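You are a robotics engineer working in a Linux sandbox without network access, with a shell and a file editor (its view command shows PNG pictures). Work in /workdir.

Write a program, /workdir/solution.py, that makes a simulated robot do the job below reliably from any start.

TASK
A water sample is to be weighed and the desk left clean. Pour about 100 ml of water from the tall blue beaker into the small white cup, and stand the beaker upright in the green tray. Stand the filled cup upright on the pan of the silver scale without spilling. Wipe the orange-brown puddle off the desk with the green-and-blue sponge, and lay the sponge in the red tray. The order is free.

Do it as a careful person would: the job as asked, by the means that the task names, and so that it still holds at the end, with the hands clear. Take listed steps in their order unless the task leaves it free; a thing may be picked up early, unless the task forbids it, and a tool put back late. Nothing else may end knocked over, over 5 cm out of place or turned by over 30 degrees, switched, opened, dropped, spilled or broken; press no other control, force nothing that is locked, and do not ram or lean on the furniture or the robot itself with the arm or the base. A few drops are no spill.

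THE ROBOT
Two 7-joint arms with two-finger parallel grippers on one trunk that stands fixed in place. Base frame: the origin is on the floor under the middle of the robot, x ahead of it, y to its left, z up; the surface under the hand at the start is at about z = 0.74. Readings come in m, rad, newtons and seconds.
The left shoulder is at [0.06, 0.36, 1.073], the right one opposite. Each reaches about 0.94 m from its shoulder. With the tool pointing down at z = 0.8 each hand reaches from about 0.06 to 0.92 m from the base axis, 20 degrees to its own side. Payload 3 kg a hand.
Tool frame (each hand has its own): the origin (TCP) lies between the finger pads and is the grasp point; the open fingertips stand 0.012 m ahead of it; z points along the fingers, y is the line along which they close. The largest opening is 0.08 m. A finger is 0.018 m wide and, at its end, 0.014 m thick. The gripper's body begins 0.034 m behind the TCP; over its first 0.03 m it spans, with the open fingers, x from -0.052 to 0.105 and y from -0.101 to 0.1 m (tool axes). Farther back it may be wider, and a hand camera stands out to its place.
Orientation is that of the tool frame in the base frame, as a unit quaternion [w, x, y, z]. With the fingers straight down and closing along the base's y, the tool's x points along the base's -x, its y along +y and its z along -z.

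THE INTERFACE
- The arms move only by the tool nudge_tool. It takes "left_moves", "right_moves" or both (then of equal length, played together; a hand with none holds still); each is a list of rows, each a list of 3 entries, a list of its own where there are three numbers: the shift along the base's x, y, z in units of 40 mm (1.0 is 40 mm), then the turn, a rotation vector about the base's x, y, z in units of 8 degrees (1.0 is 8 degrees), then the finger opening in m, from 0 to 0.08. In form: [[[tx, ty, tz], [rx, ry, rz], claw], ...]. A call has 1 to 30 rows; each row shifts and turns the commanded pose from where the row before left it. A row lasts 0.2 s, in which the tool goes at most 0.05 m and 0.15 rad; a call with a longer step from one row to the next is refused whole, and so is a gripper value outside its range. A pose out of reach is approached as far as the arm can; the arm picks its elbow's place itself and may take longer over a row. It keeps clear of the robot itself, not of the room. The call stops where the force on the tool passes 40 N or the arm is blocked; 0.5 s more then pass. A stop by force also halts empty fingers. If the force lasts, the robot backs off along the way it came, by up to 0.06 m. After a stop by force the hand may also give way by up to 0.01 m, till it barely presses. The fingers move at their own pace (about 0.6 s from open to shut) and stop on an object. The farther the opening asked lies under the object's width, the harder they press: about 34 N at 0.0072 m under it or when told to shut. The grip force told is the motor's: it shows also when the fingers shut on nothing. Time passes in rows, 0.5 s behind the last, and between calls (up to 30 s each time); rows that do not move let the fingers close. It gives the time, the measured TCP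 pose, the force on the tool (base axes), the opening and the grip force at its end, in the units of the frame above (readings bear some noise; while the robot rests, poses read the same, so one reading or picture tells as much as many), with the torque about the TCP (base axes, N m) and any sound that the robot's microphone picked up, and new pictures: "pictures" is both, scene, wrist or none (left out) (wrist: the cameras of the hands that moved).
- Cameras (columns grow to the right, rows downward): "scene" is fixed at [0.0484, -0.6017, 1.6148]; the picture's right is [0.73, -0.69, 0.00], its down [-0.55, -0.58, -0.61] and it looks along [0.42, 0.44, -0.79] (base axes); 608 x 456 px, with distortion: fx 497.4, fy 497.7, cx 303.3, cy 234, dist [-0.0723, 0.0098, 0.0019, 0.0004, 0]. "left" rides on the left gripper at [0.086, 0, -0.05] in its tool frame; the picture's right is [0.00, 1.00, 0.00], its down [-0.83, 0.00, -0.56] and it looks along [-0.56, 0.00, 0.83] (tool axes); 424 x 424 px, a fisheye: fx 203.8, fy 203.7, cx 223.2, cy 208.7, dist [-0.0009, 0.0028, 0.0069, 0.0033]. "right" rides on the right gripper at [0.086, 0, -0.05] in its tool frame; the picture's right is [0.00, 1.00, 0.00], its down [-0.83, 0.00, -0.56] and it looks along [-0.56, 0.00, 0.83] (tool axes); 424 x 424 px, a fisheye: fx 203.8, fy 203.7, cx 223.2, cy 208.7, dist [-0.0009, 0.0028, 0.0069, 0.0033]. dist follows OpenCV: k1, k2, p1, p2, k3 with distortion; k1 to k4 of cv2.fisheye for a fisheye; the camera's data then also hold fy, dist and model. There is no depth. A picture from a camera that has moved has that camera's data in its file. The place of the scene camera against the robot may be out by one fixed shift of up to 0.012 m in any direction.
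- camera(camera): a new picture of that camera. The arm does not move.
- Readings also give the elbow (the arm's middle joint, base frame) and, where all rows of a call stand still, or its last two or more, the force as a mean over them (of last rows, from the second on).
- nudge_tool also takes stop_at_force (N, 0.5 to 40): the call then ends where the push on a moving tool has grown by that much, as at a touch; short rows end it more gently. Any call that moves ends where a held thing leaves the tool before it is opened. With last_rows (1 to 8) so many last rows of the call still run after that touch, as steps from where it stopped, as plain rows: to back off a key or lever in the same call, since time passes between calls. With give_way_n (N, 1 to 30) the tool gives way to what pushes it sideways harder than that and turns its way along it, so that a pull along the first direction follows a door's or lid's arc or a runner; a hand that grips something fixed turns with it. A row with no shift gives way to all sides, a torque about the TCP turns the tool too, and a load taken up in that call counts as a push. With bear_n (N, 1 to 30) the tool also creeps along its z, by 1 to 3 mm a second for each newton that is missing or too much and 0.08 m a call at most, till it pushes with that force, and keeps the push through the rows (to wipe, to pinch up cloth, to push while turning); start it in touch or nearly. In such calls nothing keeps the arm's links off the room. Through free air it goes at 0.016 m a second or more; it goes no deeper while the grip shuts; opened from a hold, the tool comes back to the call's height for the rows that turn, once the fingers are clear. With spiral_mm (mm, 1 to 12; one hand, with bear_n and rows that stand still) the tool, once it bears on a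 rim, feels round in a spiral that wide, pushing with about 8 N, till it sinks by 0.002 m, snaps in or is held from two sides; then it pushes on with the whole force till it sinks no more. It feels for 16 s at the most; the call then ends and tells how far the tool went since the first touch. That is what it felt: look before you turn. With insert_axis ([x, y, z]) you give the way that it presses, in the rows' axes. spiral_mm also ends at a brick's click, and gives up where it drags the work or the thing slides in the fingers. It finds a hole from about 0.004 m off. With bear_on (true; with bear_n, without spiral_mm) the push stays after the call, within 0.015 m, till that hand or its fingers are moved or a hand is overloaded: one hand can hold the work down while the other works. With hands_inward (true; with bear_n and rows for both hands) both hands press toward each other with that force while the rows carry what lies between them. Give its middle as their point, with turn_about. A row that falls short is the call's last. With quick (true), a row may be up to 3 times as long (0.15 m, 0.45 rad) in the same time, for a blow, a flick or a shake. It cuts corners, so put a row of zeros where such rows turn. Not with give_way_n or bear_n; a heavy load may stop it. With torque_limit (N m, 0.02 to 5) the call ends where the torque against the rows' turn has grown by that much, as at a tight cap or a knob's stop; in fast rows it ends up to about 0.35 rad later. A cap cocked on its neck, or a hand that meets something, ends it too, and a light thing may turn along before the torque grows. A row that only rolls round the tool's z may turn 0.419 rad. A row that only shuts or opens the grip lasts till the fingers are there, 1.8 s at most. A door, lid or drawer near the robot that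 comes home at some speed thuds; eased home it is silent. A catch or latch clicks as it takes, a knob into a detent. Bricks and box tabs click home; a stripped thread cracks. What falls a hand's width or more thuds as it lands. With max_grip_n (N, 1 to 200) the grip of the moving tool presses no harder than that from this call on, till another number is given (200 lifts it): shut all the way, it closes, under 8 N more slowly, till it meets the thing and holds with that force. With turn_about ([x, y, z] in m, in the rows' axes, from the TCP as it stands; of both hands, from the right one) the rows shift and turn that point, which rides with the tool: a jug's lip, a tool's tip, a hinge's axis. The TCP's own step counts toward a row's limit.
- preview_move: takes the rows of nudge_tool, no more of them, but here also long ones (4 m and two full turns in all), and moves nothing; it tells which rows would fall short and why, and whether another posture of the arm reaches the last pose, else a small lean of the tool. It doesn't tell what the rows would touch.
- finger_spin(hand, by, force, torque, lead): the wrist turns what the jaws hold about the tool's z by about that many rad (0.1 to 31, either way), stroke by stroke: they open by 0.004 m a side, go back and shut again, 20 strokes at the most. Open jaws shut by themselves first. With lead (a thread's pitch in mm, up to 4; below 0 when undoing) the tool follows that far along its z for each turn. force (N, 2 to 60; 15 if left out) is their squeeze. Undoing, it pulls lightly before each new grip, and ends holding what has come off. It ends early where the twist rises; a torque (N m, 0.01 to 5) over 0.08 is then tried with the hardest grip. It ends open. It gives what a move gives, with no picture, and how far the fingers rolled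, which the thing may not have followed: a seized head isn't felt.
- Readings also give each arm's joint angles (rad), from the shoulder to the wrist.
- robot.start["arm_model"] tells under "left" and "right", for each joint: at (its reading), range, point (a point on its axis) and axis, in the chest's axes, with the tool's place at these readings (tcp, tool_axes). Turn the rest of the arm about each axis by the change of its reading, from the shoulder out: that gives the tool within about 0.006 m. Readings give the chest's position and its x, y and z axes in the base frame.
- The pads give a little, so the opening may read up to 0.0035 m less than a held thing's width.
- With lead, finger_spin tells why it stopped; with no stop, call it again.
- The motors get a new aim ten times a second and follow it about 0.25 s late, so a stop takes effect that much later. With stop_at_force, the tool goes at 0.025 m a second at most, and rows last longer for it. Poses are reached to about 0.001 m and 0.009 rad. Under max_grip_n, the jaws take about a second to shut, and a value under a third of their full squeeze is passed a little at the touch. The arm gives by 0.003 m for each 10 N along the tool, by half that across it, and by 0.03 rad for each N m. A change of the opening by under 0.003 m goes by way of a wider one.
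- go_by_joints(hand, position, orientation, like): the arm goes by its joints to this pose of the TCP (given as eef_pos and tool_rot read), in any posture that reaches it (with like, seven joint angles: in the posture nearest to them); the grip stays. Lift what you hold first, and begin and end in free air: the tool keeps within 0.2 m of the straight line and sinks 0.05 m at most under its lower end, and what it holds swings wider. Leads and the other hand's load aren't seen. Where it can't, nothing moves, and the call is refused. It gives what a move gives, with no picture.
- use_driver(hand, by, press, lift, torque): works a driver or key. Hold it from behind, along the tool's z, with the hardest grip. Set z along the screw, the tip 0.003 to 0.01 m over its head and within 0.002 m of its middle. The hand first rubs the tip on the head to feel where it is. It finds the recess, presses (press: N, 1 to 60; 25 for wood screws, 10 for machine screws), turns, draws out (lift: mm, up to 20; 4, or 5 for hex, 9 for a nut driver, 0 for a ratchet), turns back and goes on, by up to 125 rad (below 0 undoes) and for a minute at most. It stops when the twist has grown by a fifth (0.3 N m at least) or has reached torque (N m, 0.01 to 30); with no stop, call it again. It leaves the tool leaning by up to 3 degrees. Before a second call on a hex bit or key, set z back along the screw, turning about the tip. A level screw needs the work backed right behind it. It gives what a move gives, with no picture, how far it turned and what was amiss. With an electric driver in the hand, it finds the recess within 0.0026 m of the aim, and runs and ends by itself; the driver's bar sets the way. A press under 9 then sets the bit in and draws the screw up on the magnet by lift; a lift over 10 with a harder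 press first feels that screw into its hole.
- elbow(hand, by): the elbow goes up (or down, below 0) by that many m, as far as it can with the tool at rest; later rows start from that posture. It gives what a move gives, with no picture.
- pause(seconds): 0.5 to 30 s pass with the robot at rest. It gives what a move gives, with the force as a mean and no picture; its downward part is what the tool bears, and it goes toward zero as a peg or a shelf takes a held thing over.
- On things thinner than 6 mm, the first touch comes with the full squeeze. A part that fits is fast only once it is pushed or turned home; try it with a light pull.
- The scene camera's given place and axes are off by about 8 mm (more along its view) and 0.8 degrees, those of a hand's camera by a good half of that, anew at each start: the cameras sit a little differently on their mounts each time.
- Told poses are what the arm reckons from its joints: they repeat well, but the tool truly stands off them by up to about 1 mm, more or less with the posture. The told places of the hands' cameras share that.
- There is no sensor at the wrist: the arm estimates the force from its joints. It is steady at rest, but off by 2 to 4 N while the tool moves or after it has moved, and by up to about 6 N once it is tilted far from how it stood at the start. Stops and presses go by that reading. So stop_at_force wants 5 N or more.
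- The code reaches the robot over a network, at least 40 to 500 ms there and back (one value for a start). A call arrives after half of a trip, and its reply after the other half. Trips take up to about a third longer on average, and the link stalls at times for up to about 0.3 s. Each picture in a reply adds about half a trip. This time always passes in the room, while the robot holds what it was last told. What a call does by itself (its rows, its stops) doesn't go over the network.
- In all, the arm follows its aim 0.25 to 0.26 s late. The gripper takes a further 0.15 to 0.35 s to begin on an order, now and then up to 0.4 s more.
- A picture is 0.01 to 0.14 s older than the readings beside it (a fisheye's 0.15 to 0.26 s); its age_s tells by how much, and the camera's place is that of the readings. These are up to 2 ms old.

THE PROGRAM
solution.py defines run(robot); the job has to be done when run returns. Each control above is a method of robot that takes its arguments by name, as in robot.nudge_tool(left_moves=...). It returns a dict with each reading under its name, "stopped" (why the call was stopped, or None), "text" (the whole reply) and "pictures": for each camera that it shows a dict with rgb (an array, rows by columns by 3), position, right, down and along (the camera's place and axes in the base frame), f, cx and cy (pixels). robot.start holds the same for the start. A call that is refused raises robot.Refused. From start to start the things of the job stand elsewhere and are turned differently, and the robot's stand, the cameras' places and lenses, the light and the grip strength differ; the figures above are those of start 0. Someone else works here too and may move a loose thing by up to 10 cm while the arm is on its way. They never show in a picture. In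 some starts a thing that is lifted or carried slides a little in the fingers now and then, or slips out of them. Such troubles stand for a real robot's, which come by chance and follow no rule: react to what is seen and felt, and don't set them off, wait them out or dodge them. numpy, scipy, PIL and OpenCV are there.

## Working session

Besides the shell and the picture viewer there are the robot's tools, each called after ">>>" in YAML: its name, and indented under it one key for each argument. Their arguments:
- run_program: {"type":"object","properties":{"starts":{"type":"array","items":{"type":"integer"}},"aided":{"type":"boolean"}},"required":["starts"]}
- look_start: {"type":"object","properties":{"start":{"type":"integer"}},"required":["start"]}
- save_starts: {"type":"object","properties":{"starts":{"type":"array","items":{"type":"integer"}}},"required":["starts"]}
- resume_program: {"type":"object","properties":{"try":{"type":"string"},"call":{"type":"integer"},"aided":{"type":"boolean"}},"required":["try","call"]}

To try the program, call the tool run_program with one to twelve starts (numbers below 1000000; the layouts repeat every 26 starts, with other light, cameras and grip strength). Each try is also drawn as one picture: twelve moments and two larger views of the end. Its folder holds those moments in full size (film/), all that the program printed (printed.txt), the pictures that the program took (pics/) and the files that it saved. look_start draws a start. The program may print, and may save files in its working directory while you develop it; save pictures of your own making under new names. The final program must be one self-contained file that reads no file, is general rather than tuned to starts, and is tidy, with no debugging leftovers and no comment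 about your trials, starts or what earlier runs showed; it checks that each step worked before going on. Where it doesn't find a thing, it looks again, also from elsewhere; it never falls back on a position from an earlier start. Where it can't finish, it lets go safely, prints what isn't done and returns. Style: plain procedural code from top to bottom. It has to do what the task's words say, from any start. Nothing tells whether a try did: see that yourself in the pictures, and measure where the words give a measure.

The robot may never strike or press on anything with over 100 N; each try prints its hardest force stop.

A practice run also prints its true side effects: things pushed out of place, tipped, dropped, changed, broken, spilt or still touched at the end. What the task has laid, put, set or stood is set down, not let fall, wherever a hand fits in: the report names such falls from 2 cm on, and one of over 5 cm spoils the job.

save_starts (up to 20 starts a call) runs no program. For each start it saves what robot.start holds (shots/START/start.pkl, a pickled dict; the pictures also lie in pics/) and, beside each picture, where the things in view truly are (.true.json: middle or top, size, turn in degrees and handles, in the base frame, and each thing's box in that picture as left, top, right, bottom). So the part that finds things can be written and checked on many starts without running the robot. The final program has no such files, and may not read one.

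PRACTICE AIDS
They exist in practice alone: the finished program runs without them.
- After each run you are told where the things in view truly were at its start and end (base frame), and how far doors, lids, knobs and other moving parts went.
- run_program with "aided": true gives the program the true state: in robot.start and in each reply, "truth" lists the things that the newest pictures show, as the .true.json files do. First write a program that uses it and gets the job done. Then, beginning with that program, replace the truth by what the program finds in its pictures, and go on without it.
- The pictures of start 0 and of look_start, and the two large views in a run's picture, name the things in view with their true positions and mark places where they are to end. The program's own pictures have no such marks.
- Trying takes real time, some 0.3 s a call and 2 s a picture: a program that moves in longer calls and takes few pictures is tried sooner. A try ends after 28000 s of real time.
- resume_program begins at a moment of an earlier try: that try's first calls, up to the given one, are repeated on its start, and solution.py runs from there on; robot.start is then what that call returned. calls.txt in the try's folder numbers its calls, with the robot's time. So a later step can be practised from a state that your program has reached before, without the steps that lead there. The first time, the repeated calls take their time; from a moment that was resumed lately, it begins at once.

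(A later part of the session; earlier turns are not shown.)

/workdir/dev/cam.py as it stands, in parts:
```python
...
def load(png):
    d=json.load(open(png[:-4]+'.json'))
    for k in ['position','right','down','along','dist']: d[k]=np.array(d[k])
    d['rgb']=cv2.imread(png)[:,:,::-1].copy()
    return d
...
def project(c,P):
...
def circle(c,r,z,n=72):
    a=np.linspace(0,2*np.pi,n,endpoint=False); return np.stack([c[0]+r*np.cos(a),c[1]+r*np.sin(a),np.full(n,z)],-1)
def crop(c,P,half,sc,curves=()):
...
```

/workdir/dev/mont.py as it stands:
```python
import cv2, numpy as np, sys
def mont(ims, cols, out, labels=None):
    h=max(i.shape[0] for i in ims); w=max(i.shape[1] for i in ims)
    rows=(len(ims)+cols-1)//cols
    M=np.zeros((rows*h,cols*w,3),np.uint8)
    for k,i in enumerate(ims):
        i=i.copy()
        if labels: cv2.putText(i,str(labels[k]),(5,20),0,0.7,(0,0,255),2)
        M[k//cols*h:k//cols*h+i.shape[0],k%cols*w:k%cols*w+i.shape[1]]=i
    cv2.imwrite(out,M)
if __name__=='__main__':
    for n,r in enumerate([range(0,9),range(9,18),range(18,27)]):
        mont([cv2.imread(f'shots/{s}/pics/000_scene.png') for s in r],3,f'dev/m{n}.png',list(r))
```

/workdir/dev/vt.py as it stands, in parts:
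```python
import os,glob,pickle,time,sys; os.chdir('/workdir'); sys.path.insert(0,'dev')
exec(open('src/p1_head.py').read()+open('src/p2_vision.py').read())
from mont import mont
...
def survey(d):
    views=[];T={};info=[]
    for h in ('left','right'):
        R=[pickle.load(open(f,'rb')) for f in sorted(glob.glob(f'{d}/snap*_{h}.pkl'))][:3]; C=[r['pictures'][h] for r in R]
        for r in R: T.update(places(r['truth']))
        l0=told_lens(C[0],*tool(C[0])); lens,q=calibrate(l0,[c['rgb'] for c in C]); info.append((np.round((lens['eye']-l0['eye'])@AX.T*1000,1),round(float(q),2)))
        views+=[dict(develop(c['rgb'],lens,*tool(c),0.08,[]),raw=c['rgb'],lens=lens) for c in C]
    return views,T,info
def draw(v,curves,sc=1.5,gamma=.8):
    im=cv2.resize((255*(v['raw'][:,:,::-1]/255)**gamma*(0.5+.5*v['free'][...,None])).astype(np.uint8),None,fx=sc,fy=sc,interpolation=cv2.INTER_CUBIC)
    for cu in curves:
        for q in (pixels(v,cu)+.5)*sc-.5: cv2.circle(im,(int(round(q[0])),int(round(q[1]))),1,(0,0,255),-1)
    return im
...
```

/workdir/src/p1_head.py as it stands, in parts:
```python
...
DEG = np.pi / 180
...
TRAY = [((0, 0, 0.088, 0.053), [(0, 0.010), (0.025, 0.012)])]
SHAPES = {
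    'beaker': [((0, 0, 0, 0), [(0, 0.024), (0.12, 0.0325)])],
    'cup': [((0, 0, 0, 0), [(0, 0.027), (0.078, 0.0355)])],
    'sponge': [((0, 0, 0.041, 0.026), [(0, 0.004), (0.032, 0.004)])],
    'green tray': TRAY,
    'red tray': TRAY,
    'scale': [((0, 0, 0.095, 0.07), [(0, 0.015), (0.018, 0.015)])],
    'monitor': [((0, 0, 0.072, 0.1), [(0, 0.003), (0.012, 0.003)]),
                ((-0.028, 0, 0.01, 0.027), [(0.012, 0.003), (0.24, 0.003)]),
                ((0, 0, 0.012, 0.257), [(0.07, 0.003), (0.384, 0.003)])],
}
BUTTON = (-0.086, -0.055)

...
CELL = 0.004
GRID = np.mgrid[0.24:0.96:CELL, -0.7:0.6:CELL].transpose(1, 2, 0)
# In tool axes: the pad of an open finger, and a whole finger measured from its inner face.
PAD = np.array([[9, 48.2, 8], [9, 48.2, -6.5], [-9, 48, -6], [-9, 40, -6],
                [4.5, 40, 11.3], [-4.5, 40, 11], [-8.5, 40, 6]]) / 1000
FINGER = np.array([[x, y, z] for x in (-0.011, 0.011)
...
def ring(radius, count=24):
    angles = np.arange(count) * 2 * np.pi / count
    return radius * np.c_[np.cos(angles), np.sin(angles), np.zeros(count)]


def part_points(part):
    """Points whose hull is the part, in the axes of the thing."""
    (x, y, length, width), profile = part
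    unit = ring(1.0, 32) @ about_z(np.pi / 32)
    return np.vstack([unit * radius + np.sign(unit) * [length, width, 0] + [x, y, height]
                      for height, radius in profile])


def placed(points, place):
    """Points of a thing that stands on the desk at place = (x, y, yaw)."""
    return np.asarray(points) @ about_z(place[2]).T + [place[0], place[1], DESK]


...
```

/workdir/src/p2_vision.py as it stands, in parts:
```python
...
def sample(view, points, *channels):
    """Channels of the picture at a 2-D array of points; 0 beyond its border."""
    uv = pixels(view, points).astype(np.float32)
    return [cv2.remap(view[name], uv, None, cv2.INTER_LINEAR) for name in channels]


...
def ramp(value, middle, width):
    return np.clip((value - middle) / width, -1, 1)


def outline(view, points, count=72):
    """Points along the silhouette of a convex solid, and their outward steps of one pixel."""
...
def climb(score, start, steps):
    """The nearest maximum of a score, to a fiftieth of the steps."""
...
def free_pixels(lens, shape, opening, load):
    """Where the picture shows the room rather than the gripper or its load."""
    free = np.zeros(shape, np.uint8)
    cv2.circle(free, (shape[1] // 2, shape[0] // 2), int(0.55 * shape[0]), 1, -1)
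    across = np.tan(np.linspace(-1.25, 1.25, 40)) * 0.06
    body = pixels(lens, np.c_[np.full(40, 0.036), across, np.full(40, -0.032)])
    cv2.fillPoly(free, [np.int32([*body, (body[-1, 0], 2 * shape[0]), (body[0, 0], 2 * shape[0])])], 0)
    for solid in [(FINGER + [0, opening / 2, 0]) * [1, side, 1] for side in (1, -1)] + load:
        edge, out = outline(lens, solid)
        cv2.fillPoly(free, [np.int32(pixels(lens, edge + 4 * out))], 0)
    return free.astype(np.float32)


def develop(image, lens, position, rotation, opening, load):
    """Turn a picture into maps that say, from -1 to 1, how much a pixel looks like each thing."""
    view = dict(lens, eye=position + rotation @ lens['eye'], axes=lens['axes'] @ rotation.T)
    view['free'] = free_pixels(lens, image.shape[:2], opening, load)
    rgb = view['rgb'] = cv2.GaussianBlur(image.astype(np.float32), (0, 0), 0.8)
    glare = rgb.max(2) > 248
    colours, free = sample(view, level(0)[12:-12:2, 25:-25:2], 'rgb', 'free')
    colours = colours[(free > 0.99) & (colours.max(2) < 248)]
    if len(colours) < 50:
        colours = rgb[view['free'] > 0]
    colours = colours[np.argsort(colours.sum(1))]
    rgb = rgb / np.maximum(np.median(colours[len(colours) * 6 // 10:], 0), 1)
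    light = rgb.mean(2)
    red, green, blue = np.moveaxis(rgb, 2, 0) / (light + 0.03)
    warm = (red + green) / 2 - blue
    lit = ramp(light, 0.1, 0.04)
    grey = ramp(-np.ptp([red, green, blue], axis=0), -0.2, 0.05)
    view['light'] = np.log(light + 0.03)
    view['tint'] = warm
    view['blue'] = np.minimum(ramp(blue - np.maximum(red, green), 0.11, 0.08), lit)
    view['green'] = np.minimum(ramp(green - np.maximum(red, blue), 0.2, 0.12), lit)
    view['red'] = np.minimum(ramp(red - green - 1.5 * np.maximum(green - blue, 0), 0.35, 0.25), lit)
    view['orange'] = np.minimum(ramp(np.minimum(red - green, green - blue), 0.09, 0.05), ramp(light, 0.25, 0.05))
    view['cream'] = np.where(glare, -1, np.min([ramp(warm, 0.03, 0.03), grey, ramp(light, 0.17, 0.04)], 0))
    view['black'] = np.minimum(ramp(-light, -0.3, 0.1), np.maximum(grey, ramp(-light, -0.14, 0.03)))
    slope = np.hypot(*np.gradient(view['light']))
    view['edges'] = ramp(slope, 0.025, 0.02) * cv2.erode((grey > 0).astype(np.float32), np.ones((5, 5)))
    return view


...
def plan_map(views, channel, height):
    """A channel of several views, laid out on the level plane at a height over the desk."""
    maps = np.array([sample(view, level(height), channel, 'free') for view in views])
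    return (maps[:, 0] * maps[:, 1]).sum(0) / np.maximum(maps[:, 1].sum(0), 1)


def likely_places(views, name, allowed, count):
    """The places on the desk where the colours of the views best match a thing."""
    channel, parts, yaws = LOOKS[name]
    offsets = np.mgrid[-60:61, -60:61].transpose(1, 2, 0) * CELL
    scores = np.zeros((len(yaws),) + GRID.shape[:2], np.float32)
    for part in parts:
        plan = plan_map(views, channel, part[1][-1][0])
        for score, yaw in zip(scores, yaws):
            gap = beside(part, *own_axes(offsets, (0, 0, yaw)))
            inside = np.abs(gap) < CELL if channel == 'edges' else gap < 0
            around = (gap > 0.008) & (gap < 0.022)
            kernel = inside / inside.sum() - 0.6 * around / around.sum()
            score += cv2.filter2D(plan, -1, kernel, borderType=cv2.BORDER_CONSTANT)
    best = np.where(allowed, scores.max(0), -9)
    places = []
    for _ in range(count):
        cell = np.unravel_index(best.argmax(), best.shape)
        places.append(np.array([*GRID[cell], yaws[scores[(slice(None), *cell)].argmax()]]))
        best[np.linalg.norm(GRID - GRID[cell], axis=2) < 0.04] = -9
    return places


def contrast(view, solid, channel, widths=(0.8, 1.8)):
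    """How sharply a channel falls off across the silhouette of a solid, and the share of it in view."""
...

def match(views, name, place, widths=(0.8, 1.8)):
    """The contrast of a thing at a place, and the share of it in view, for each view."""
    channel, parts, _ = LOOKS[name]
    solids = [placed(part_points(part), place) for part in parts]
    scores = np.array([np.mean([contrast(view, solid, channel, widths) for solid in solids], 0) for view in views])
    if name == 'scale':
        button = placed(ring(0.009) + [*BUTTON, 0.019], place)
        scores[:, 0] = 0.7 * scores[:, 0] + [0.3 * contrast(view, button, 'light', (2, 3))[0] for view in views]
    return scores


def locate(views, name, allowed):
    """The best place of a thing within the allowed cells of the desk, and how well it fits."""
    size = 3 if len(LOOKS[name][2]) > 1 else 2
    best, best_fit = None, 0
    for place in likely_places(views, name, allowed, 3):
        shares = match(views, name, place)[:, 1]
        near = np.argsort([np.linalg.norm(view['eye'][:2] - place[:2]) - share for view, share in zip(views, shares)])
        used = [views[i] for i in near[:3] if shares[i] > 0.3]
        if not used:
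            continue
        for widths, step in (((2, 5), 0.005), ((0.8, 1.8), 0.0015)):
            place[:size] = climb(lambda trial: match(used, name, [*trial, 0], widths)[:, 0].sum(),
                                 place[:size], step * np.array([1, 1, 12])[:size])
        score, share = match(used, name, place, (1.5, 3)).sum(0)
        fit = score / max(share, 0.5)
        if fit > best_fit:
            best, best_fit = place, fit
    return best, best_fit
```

```bash
cd /workdir/dev; cat > t.py <<'E'
from vt import *
ims=[]
for s in (26,29,30,32,33,37):
    views,T,info=survey(f'runs/016_start{s}')
    g=np.mgrid[.135:-.135:-.001,.11:-.11:-.001].transpose(1,2,0); P=placed(np.dstack([g,np.full(g.shape[:2],.018)]),T['scale'])
    for k in (0,1,2):
        v=views[k]; v['rawf']=v['raw'].astype(np.float32); im=sample(v,P,'rawf')[0][:,:,::-1].astype(np.uint8).copy()
        for q in list(part_points(SHAPES['scale'][0])[::2,:2])+list(ring(.009,8)[:,:2]+BUTTON): cv2.circle(im,(int(110-q[1]*1000),int(135-q[0]*1000)),1,(0,0,255),-1)
        ims.append(im)
    e=plan_map(views,'edges',.018); uv=((P[...,1::-1]-GRID[0,0,::-1])/CELL).astype(np.float32); ims.append(cv2.cvtColor((127+127*cv2.remap(e,uv,None,1)).astype(np.uint8),cv2.COLOR_GRAY2BGR))
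mont(ims,8,'dev/v.png')
E
python t.py && echo ok
```

```text
ok
```

View /workdir/dev/v.png

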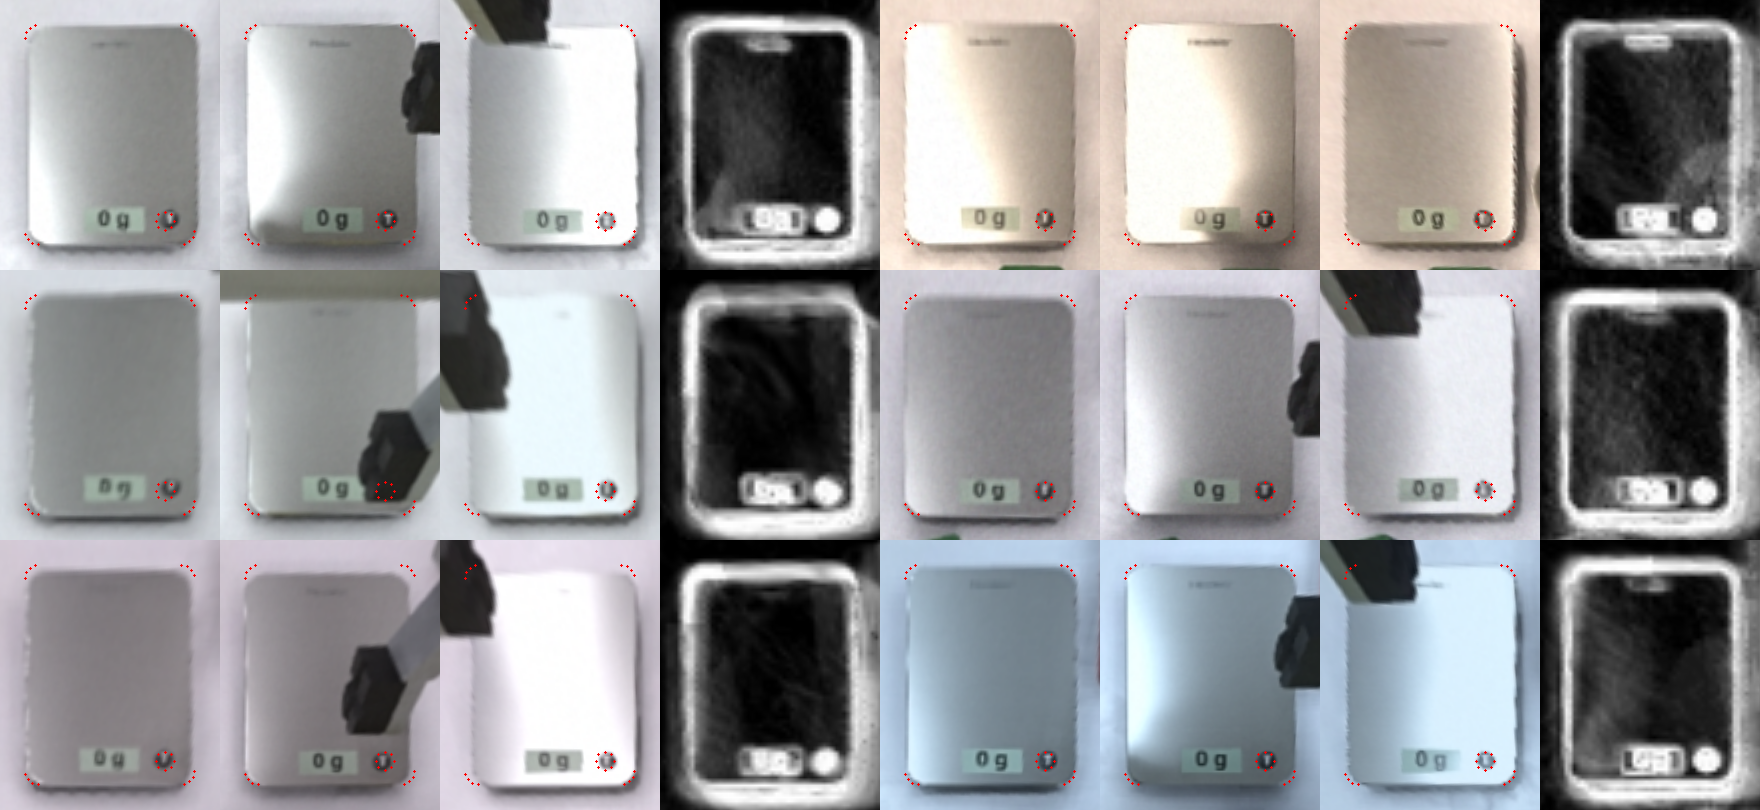

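```bash
cd /workdir/src; python - <<'E'
s=open('p1_head.py').read()
a=s.index("BUTTON ="); b=s.index("CELL =")
s=s[:a]+'''
# How a thing is recognised: the turns to try, and its parts with the map that shows each.
HALF_TURN = np.arange(-90, 90, 10) * DEG
LOOKS = {
    'monitor': (np.arange(-20, 21, 10) * DEG,
                [('black', SHAPES['monitor'][0]), ('black', ((0, 0, 0.012, 0.257), [(0.07, 0.003), (0.13, 0.003)]))]),
    'green tray': (HALF_TURN, [('green', TRAY[0])]),
    'red tray': (HALF_TURN, [('red', TRAY[0])]),
    'scale': (np.arange(-180, 180, 6) * DEG,
              [('edges', ((0, 0, 0.092, 0.067), [(0.018, 0.017)])),
               ('mint', ((-0.085, 0, 0.011, 0.029), [(0.018, 0.001)]))]),
    'beaker': ([0], [('blue', SHAPES['beaker'][0])]),
    'cup': ([0], [('cream', ((0, 0, 0, 0), [(0.077, 0.0353)]))]),
    'sponge': (HALF_TURN, [('green', ((0, 0, 0.041, 0.026), [(0.025, 0.004), (0.032, 0.004)]))]),
}
'''+s[b:]
s=s.replace("""PAD = np.array([[9, 48.2, 8], [9, 48.2, -6.5], [-9, 48, -6], [-9, 40, -6],
                [4.5, 40, 11.3], [-4.5, 40, 11], [-8.5, 40, 6]]) / 1000""","""PAD = np.array([[9.8, 48.2, 8.8], [9.8, 48.2, -5.7], [-8.2, 48, -5.2], [-8.2, 40, -5.2],
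                [5.3, 40, 12.1], [-3.7, 40, 11.8], [-7.7, 40, 6.8]]) / 1000""")
open('p1_head.py','w').write(s)
s=open('p2_vision.py').read()
s=s.replace("""    channel, parts, yaws = LOOKS[name]
""","""    yaws, parts = LOOKS[name]
""").replace("    for part in parts:\n        plan","    for channel, part in parts:\n        plan")
a=s.index("def match("); b=s.index("def locate")
s=s[:a]+'''def match(views, name, place, widths=(0.8, 1.8)):
    """The contrast of a thing at a place, and the share of it in view, for each view."""
    solids = [(placed(part_points(part), place), channel) for channel, part in LOOKS[name][1]]
    return np.mean([[contrast(view, *solid, widths) for view in views] for solid in solids], 0)


'''+s[b:]
s=s.replace("len(LOOKS[name][2])","len(LOOKS[name][0])")
s=s.replace("""    view['edges'] = ramp(slope, 0.025, 0.02) * cv2.erode((grey > 0).astype(np.float32), np.ones((5, 5)))
""","""    plain = np.minimum(grey, ramp(light, 0.3, 0.1))
    view['edges'] = np.minimum(ramp(slope, 0.025, 0.02), cv2.erode(plain, np.ones((5, 5))))
    view['mint'] = np.minimum(ramp(green - (red + blue) / 2, 0.035, 0.025), plain)
""")
open('p2_vision.py','w').write(s)
E
cd ../dev; python vt.py
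```

```text
26 [ -0.6  -0.9 -10. ] 0.66 [-1.4  1.8 -7. ] 0.64 | mon 5,-3,-0 0.48 | gre -0,1,0 0.84 | red 2,-3,0 0.90 | sca -2,-2,0 0.73 | bea 2,-1,0 0.79 | cup 3,1,0 0.71 | spo -0,-4,0 0.96 0.8 3.5
27 [ 0.6 -3.8  5. ] 0.67 [1.8 1.5 2.5] 0.66 | mon 151,-256,1 0.22 | gre -3,0,0 0.82 | red 1,-3,0 0.82 | sca 0,-1,0 0.81 | bea 0,-1,0 0.89 | cup 2,-1,0 0.71 | spo 0,-1,-0 0.97 0.9 3.3
28 [ 1.5  0.  -4.9] 0.62 [ 0.5 -3.5 -0.3] 0.61 | mon 1,1,-0 0.53 | gre -1,-2,0 0.83 | red 2,-1,1 0.86 | sca -1,0,0 0.77 | bea -0,0,0 0.85 | cup 2,0,0 0.78 | spo 0,1,-0 0.92 0.9 3.6
29 [-0.3 -1.3 20.9] 0.61 [ 6.5 -1.2 -8. ] 0.64 | mon 2,1,-0 0.54 | gre -2,-3,-0 0.87 | red 2,-0,0 0.77 | sca 0,-0,-0 0.74 | bea 2,0,0 0.80 | cup 1,-0,0 0.71 | spo 1,1,-0 0.95 0.9 3.2
30 [ 1.7  0.5 -8.2] 0.61 [-1.2  0.1  2.7] 0.65 | mon 1,-1,1 0.53 | gre -2,-2,-0 0.85 | red -2,-2,-0 0.85 | sca -2,-4,-0 0.77 | bea -1,-0,0 0.87 | cup -1,-1,0 0.75 | spo -0,-3,0 0.92 0.9 3.8
31 [6.6 2.2 6.7] 0.59 [-3.1 -4.2  3. ] 0.65 | mon 4,-4,0 0.47 | gre 0,-2,-0 0.77 | red 1,-2,0 0.90 | sca 0,-2,-0 0.78 | bea 0,-0,0 0.84 | cup 0,-1,0 0.72 | spo -0,-1,-0 0.95 0.8 3.3
32 [ 0.2 -2.  -4. ] 0.67 [ 1.2  0.1 -3.2] 0.62 | mon -3,4,-0 0.53 | gre -4,0,-0 0.78 | red -1,-0,-0 0.87 | sca -2,1,-0 0.80 | bea -4,1,0 0.83 | cup -3,1,0 0.75 | spo -1,1,0 0.97 0.9 3.7
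33 [ -3.8  -3.9 -11.1] 0.66 [-1.4 -0.1 -4.1] 0.62 | mon 4,11,1 0.47 | gre 3,-3,-0 0.86 | red 1,0,1 0.85 | sca -3,-1,0 0.70 | bea 2,0,0 0.80 | cup -0,2,0 0.69 | spo 3,1,0 0.83 0.9 3.2
34 [-2.2 -0.4  2.9] 0.65 [-4.4  5.5  2.1] 0.6 | mon 4,2,0 0.54 | gre -1,-3,-0 0.82 | red -2,-1,1 0.81 | sca -4,-1,0 0.75 | bea -1,-0,0 0.82 | cup -0,-1,0 0.68 | spo -2,-2,1 0.97 0.8 3.3
35 [ 1.2  3.7 -2.5] 0.66 [-2.5  5.1 -1.1] 0.65 | mon 3,-1,-0 0.56 | gre -1,1,0 0.77 | red -0,-4,0 0.90 | sca -2,-2,-0 0.72 | bea -2,1,0 0.80 | cup -2,-1,0 0.72 | spo -2,-1,-0 0.97 0.9 2.9
36 [ 1.9  1.9 -8. ] 0.67 [6.2 0.6 4.5] 0.63 | mon 1,3,-0 0.44 | gre -1,2,-0 0.83 | red 3,0,0 0.91 | sca -2,-1,-0 0.78 | bea -1,2,0 0.86 | cup 3,0,0 0.76 | spo -1,0,-0 0.96 0.7 3.2
37 [-0.1  5.1 -6.1] 0.68 [2.9 0.4 3.2] 0.61 | mon 7,-1,-0 0.59 | gre 2,-2,0 0.89 | red 1,-2,1 0.72 | sca -2,-1,0 0.74 | bea 0,-1,0 0.84 | cup 1,-2,0 0.71 | spo -1,-1,0 0.98 1.0 3.5
```

```bash
cd /workdir/dev; cat > t.py <<'E'
from vt import *
D=[survey(f'runs/016_start{s}') for s in range(26,38)]
def parts(x): return [((0,0,x[0],x[1]),[(0,.003),(x[2],.003)]),((x[3],0,.01,x[4]),[(x[5]+.06,.003),(x[5],.003)])]
def sc(x,w=(1,2.5)):
    return sum(contrast(v,placed(part_points(p),T['monitor']),'black',w)[0] for V,T,_ in D for v in V[3:5] for p in parts(x))
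x=np.array([.072,.1,.012,0,.257,.07]); x=climb(lambda x:sc(x,(2,5)),x,.006); x=climb(sc,x,.002); print(np.round(x,4),sc(x)/48)
ims=[]
for i in (1,3,7,11):
    V,T,_=D[i]; ims.append(draw(V[3],[outline(V[3],placed(part_points(p),T['monitor']),60)[0] for p in parts(x)+SHAPES['monitor'][1:]],1.1,.55))
mont(ims,4,'dev/v.png')
E
python t.py && echo ok
```

```text
[0.0692 0.1038 0.009  0.0177 0.2534 0.0547] 0.34051874
ok
```

View /workdir/dev/v.png

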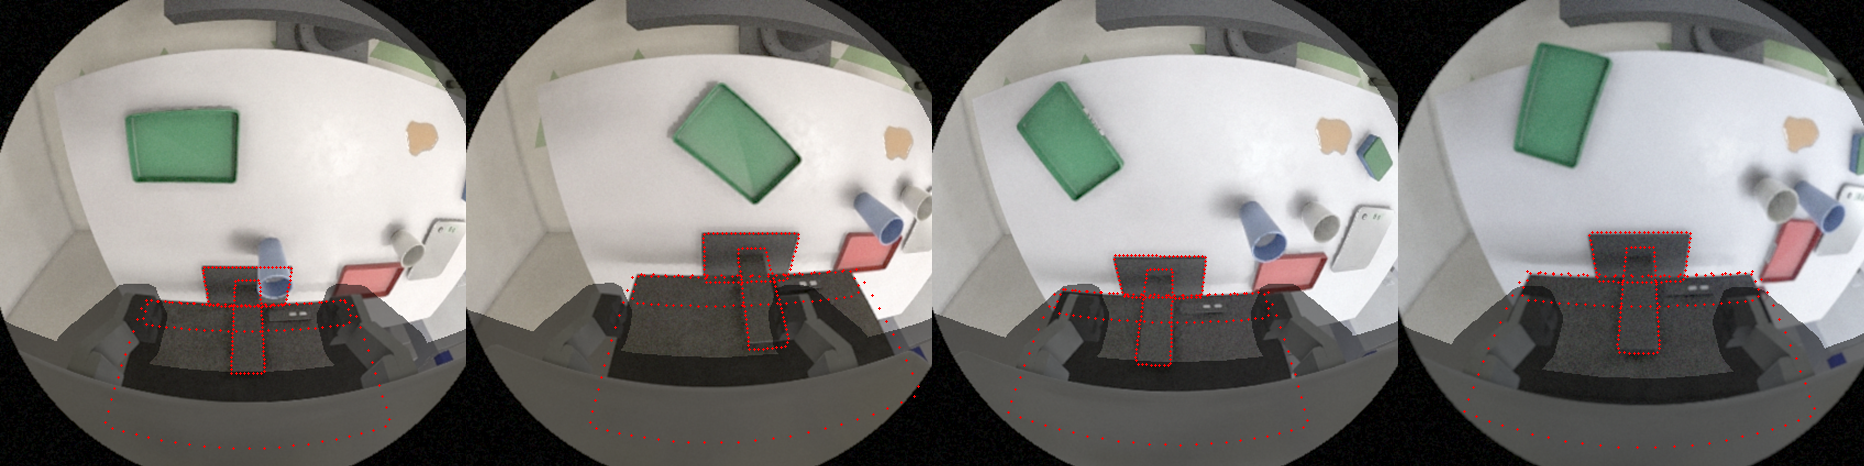

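```bash
cd /workdir/src; python - <<'E'
s=open('p1_head.py').read()
s=s.replace("""[((0, 0, 0.072, 0.1), [(0, 0.003), (0.012, 0.003)]),""","""[((0, 0, 0.07, 0.104), [(0, 0.003), (0.01, 0.003)]),""")
s=s.replace("((0, 0, 0.012, 0.257), [(0.07, 0.003), (0.384, 0.003)])]","((0.013, 0, 0.02, 0.257), [(0.05, 0.003), (0.384, 0.003)])]")
s=s.replace("('black', ((0, 0, 0.012, 0.257), [(0.07, 0.003), (0.13, 0.003)]))","('black', ((0.018, 0, 0.01, 0.254), [(0.115, 0.003), (0.055, 0.003)]))")
s=s.replace("((-0.028, 0, 0.01, 0.027), [(0.012,","((-0.02, 0, 0.018, 0.027), [(0.01,")
open('p1_head.py','w').write(s)
s=open('p2_vision.py').read()
s=s.replace("np.c_[np.full(40, 0.036), across, np.full(40, -0.032)]","np.c_[np.full(40, 0.016), across, np.full(40, -0.031)]")
open('p2_vision.py','w').write(s)
E
cd ../dev; python vt.py | cut -d'|' -f2 | tr '\n' ';'; cat > t.py <<'E'
from cam import *; from mont import mont
import os; os.chdir('/workdir')
from scipy.spatial.transform import Rotation as Rot
B=np.array([(x,y,z,.012) for z in (-.046,-.085) for x,y in [(x,y) for x in (-.022,.022) for y in np.linspace(-.089,.089,7)]+[(x,s*y) for s in(1,-1) for x,y in((-.04,.025),(.05,.035),(.072,.025),(.093,.015))]]+[(0,0,z,.055) for z in (-.12,-.16,-.2,-.24)])
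cand=[]
for s in range(40):
    d=pickle.load(open(f'shots/{s}/start.pkl','rb')); C=load(f'shots/{s}/pics/000_scene.png')
    for h in ('left','right'):
        p=np.array(d[h+'_eef_pos']); q=d[h+'_tool_rot']; R=Rot.from_quat([*q[1:],q[0]]).as_matrix(); u=project(C,p+[0,0,.08]); 
        if 90<u[0]<520 and 110<u[1]<370: cand.append((s,h,C,p,R))
ims=[]
for s,h,C,p,R in cand[:8]:
    dist=np.linalg.norm(C['position']-p); half=int(C['f']*.17/dist); a=np.linspace(0,6.28,9)[:-1]
    cur=[p+R@b[:3]+b[3]*(np.outer(np.cos(a),C['right'])+np.outer(np.sin(a),C['down'])) for b in B]
    ims.append(crop(C,p+[0,0,.09],half,200/half,cur))
mont(ims,4,'dev/v.png')
E
python t.py && echo ok
```

```text
 mon 2,-1,-0 0.49 ; mon -3,-2,-0 0.45 ; mon 0,-2,-0 0.54 ; mon -2,-3,0 0.54 ; mon -1,-1,1 0.51 ; mon 2,-2,0 0.49 ; mon -6,1,-0 0.54 ; mon 4,-1,1 0.54 ; mon 2,-1,0 0.55 ; mon -0,2,0 0.54 ; mon -0,-1,-1 0.47 ; mon 4,-4,0 0.60 ;ok
```

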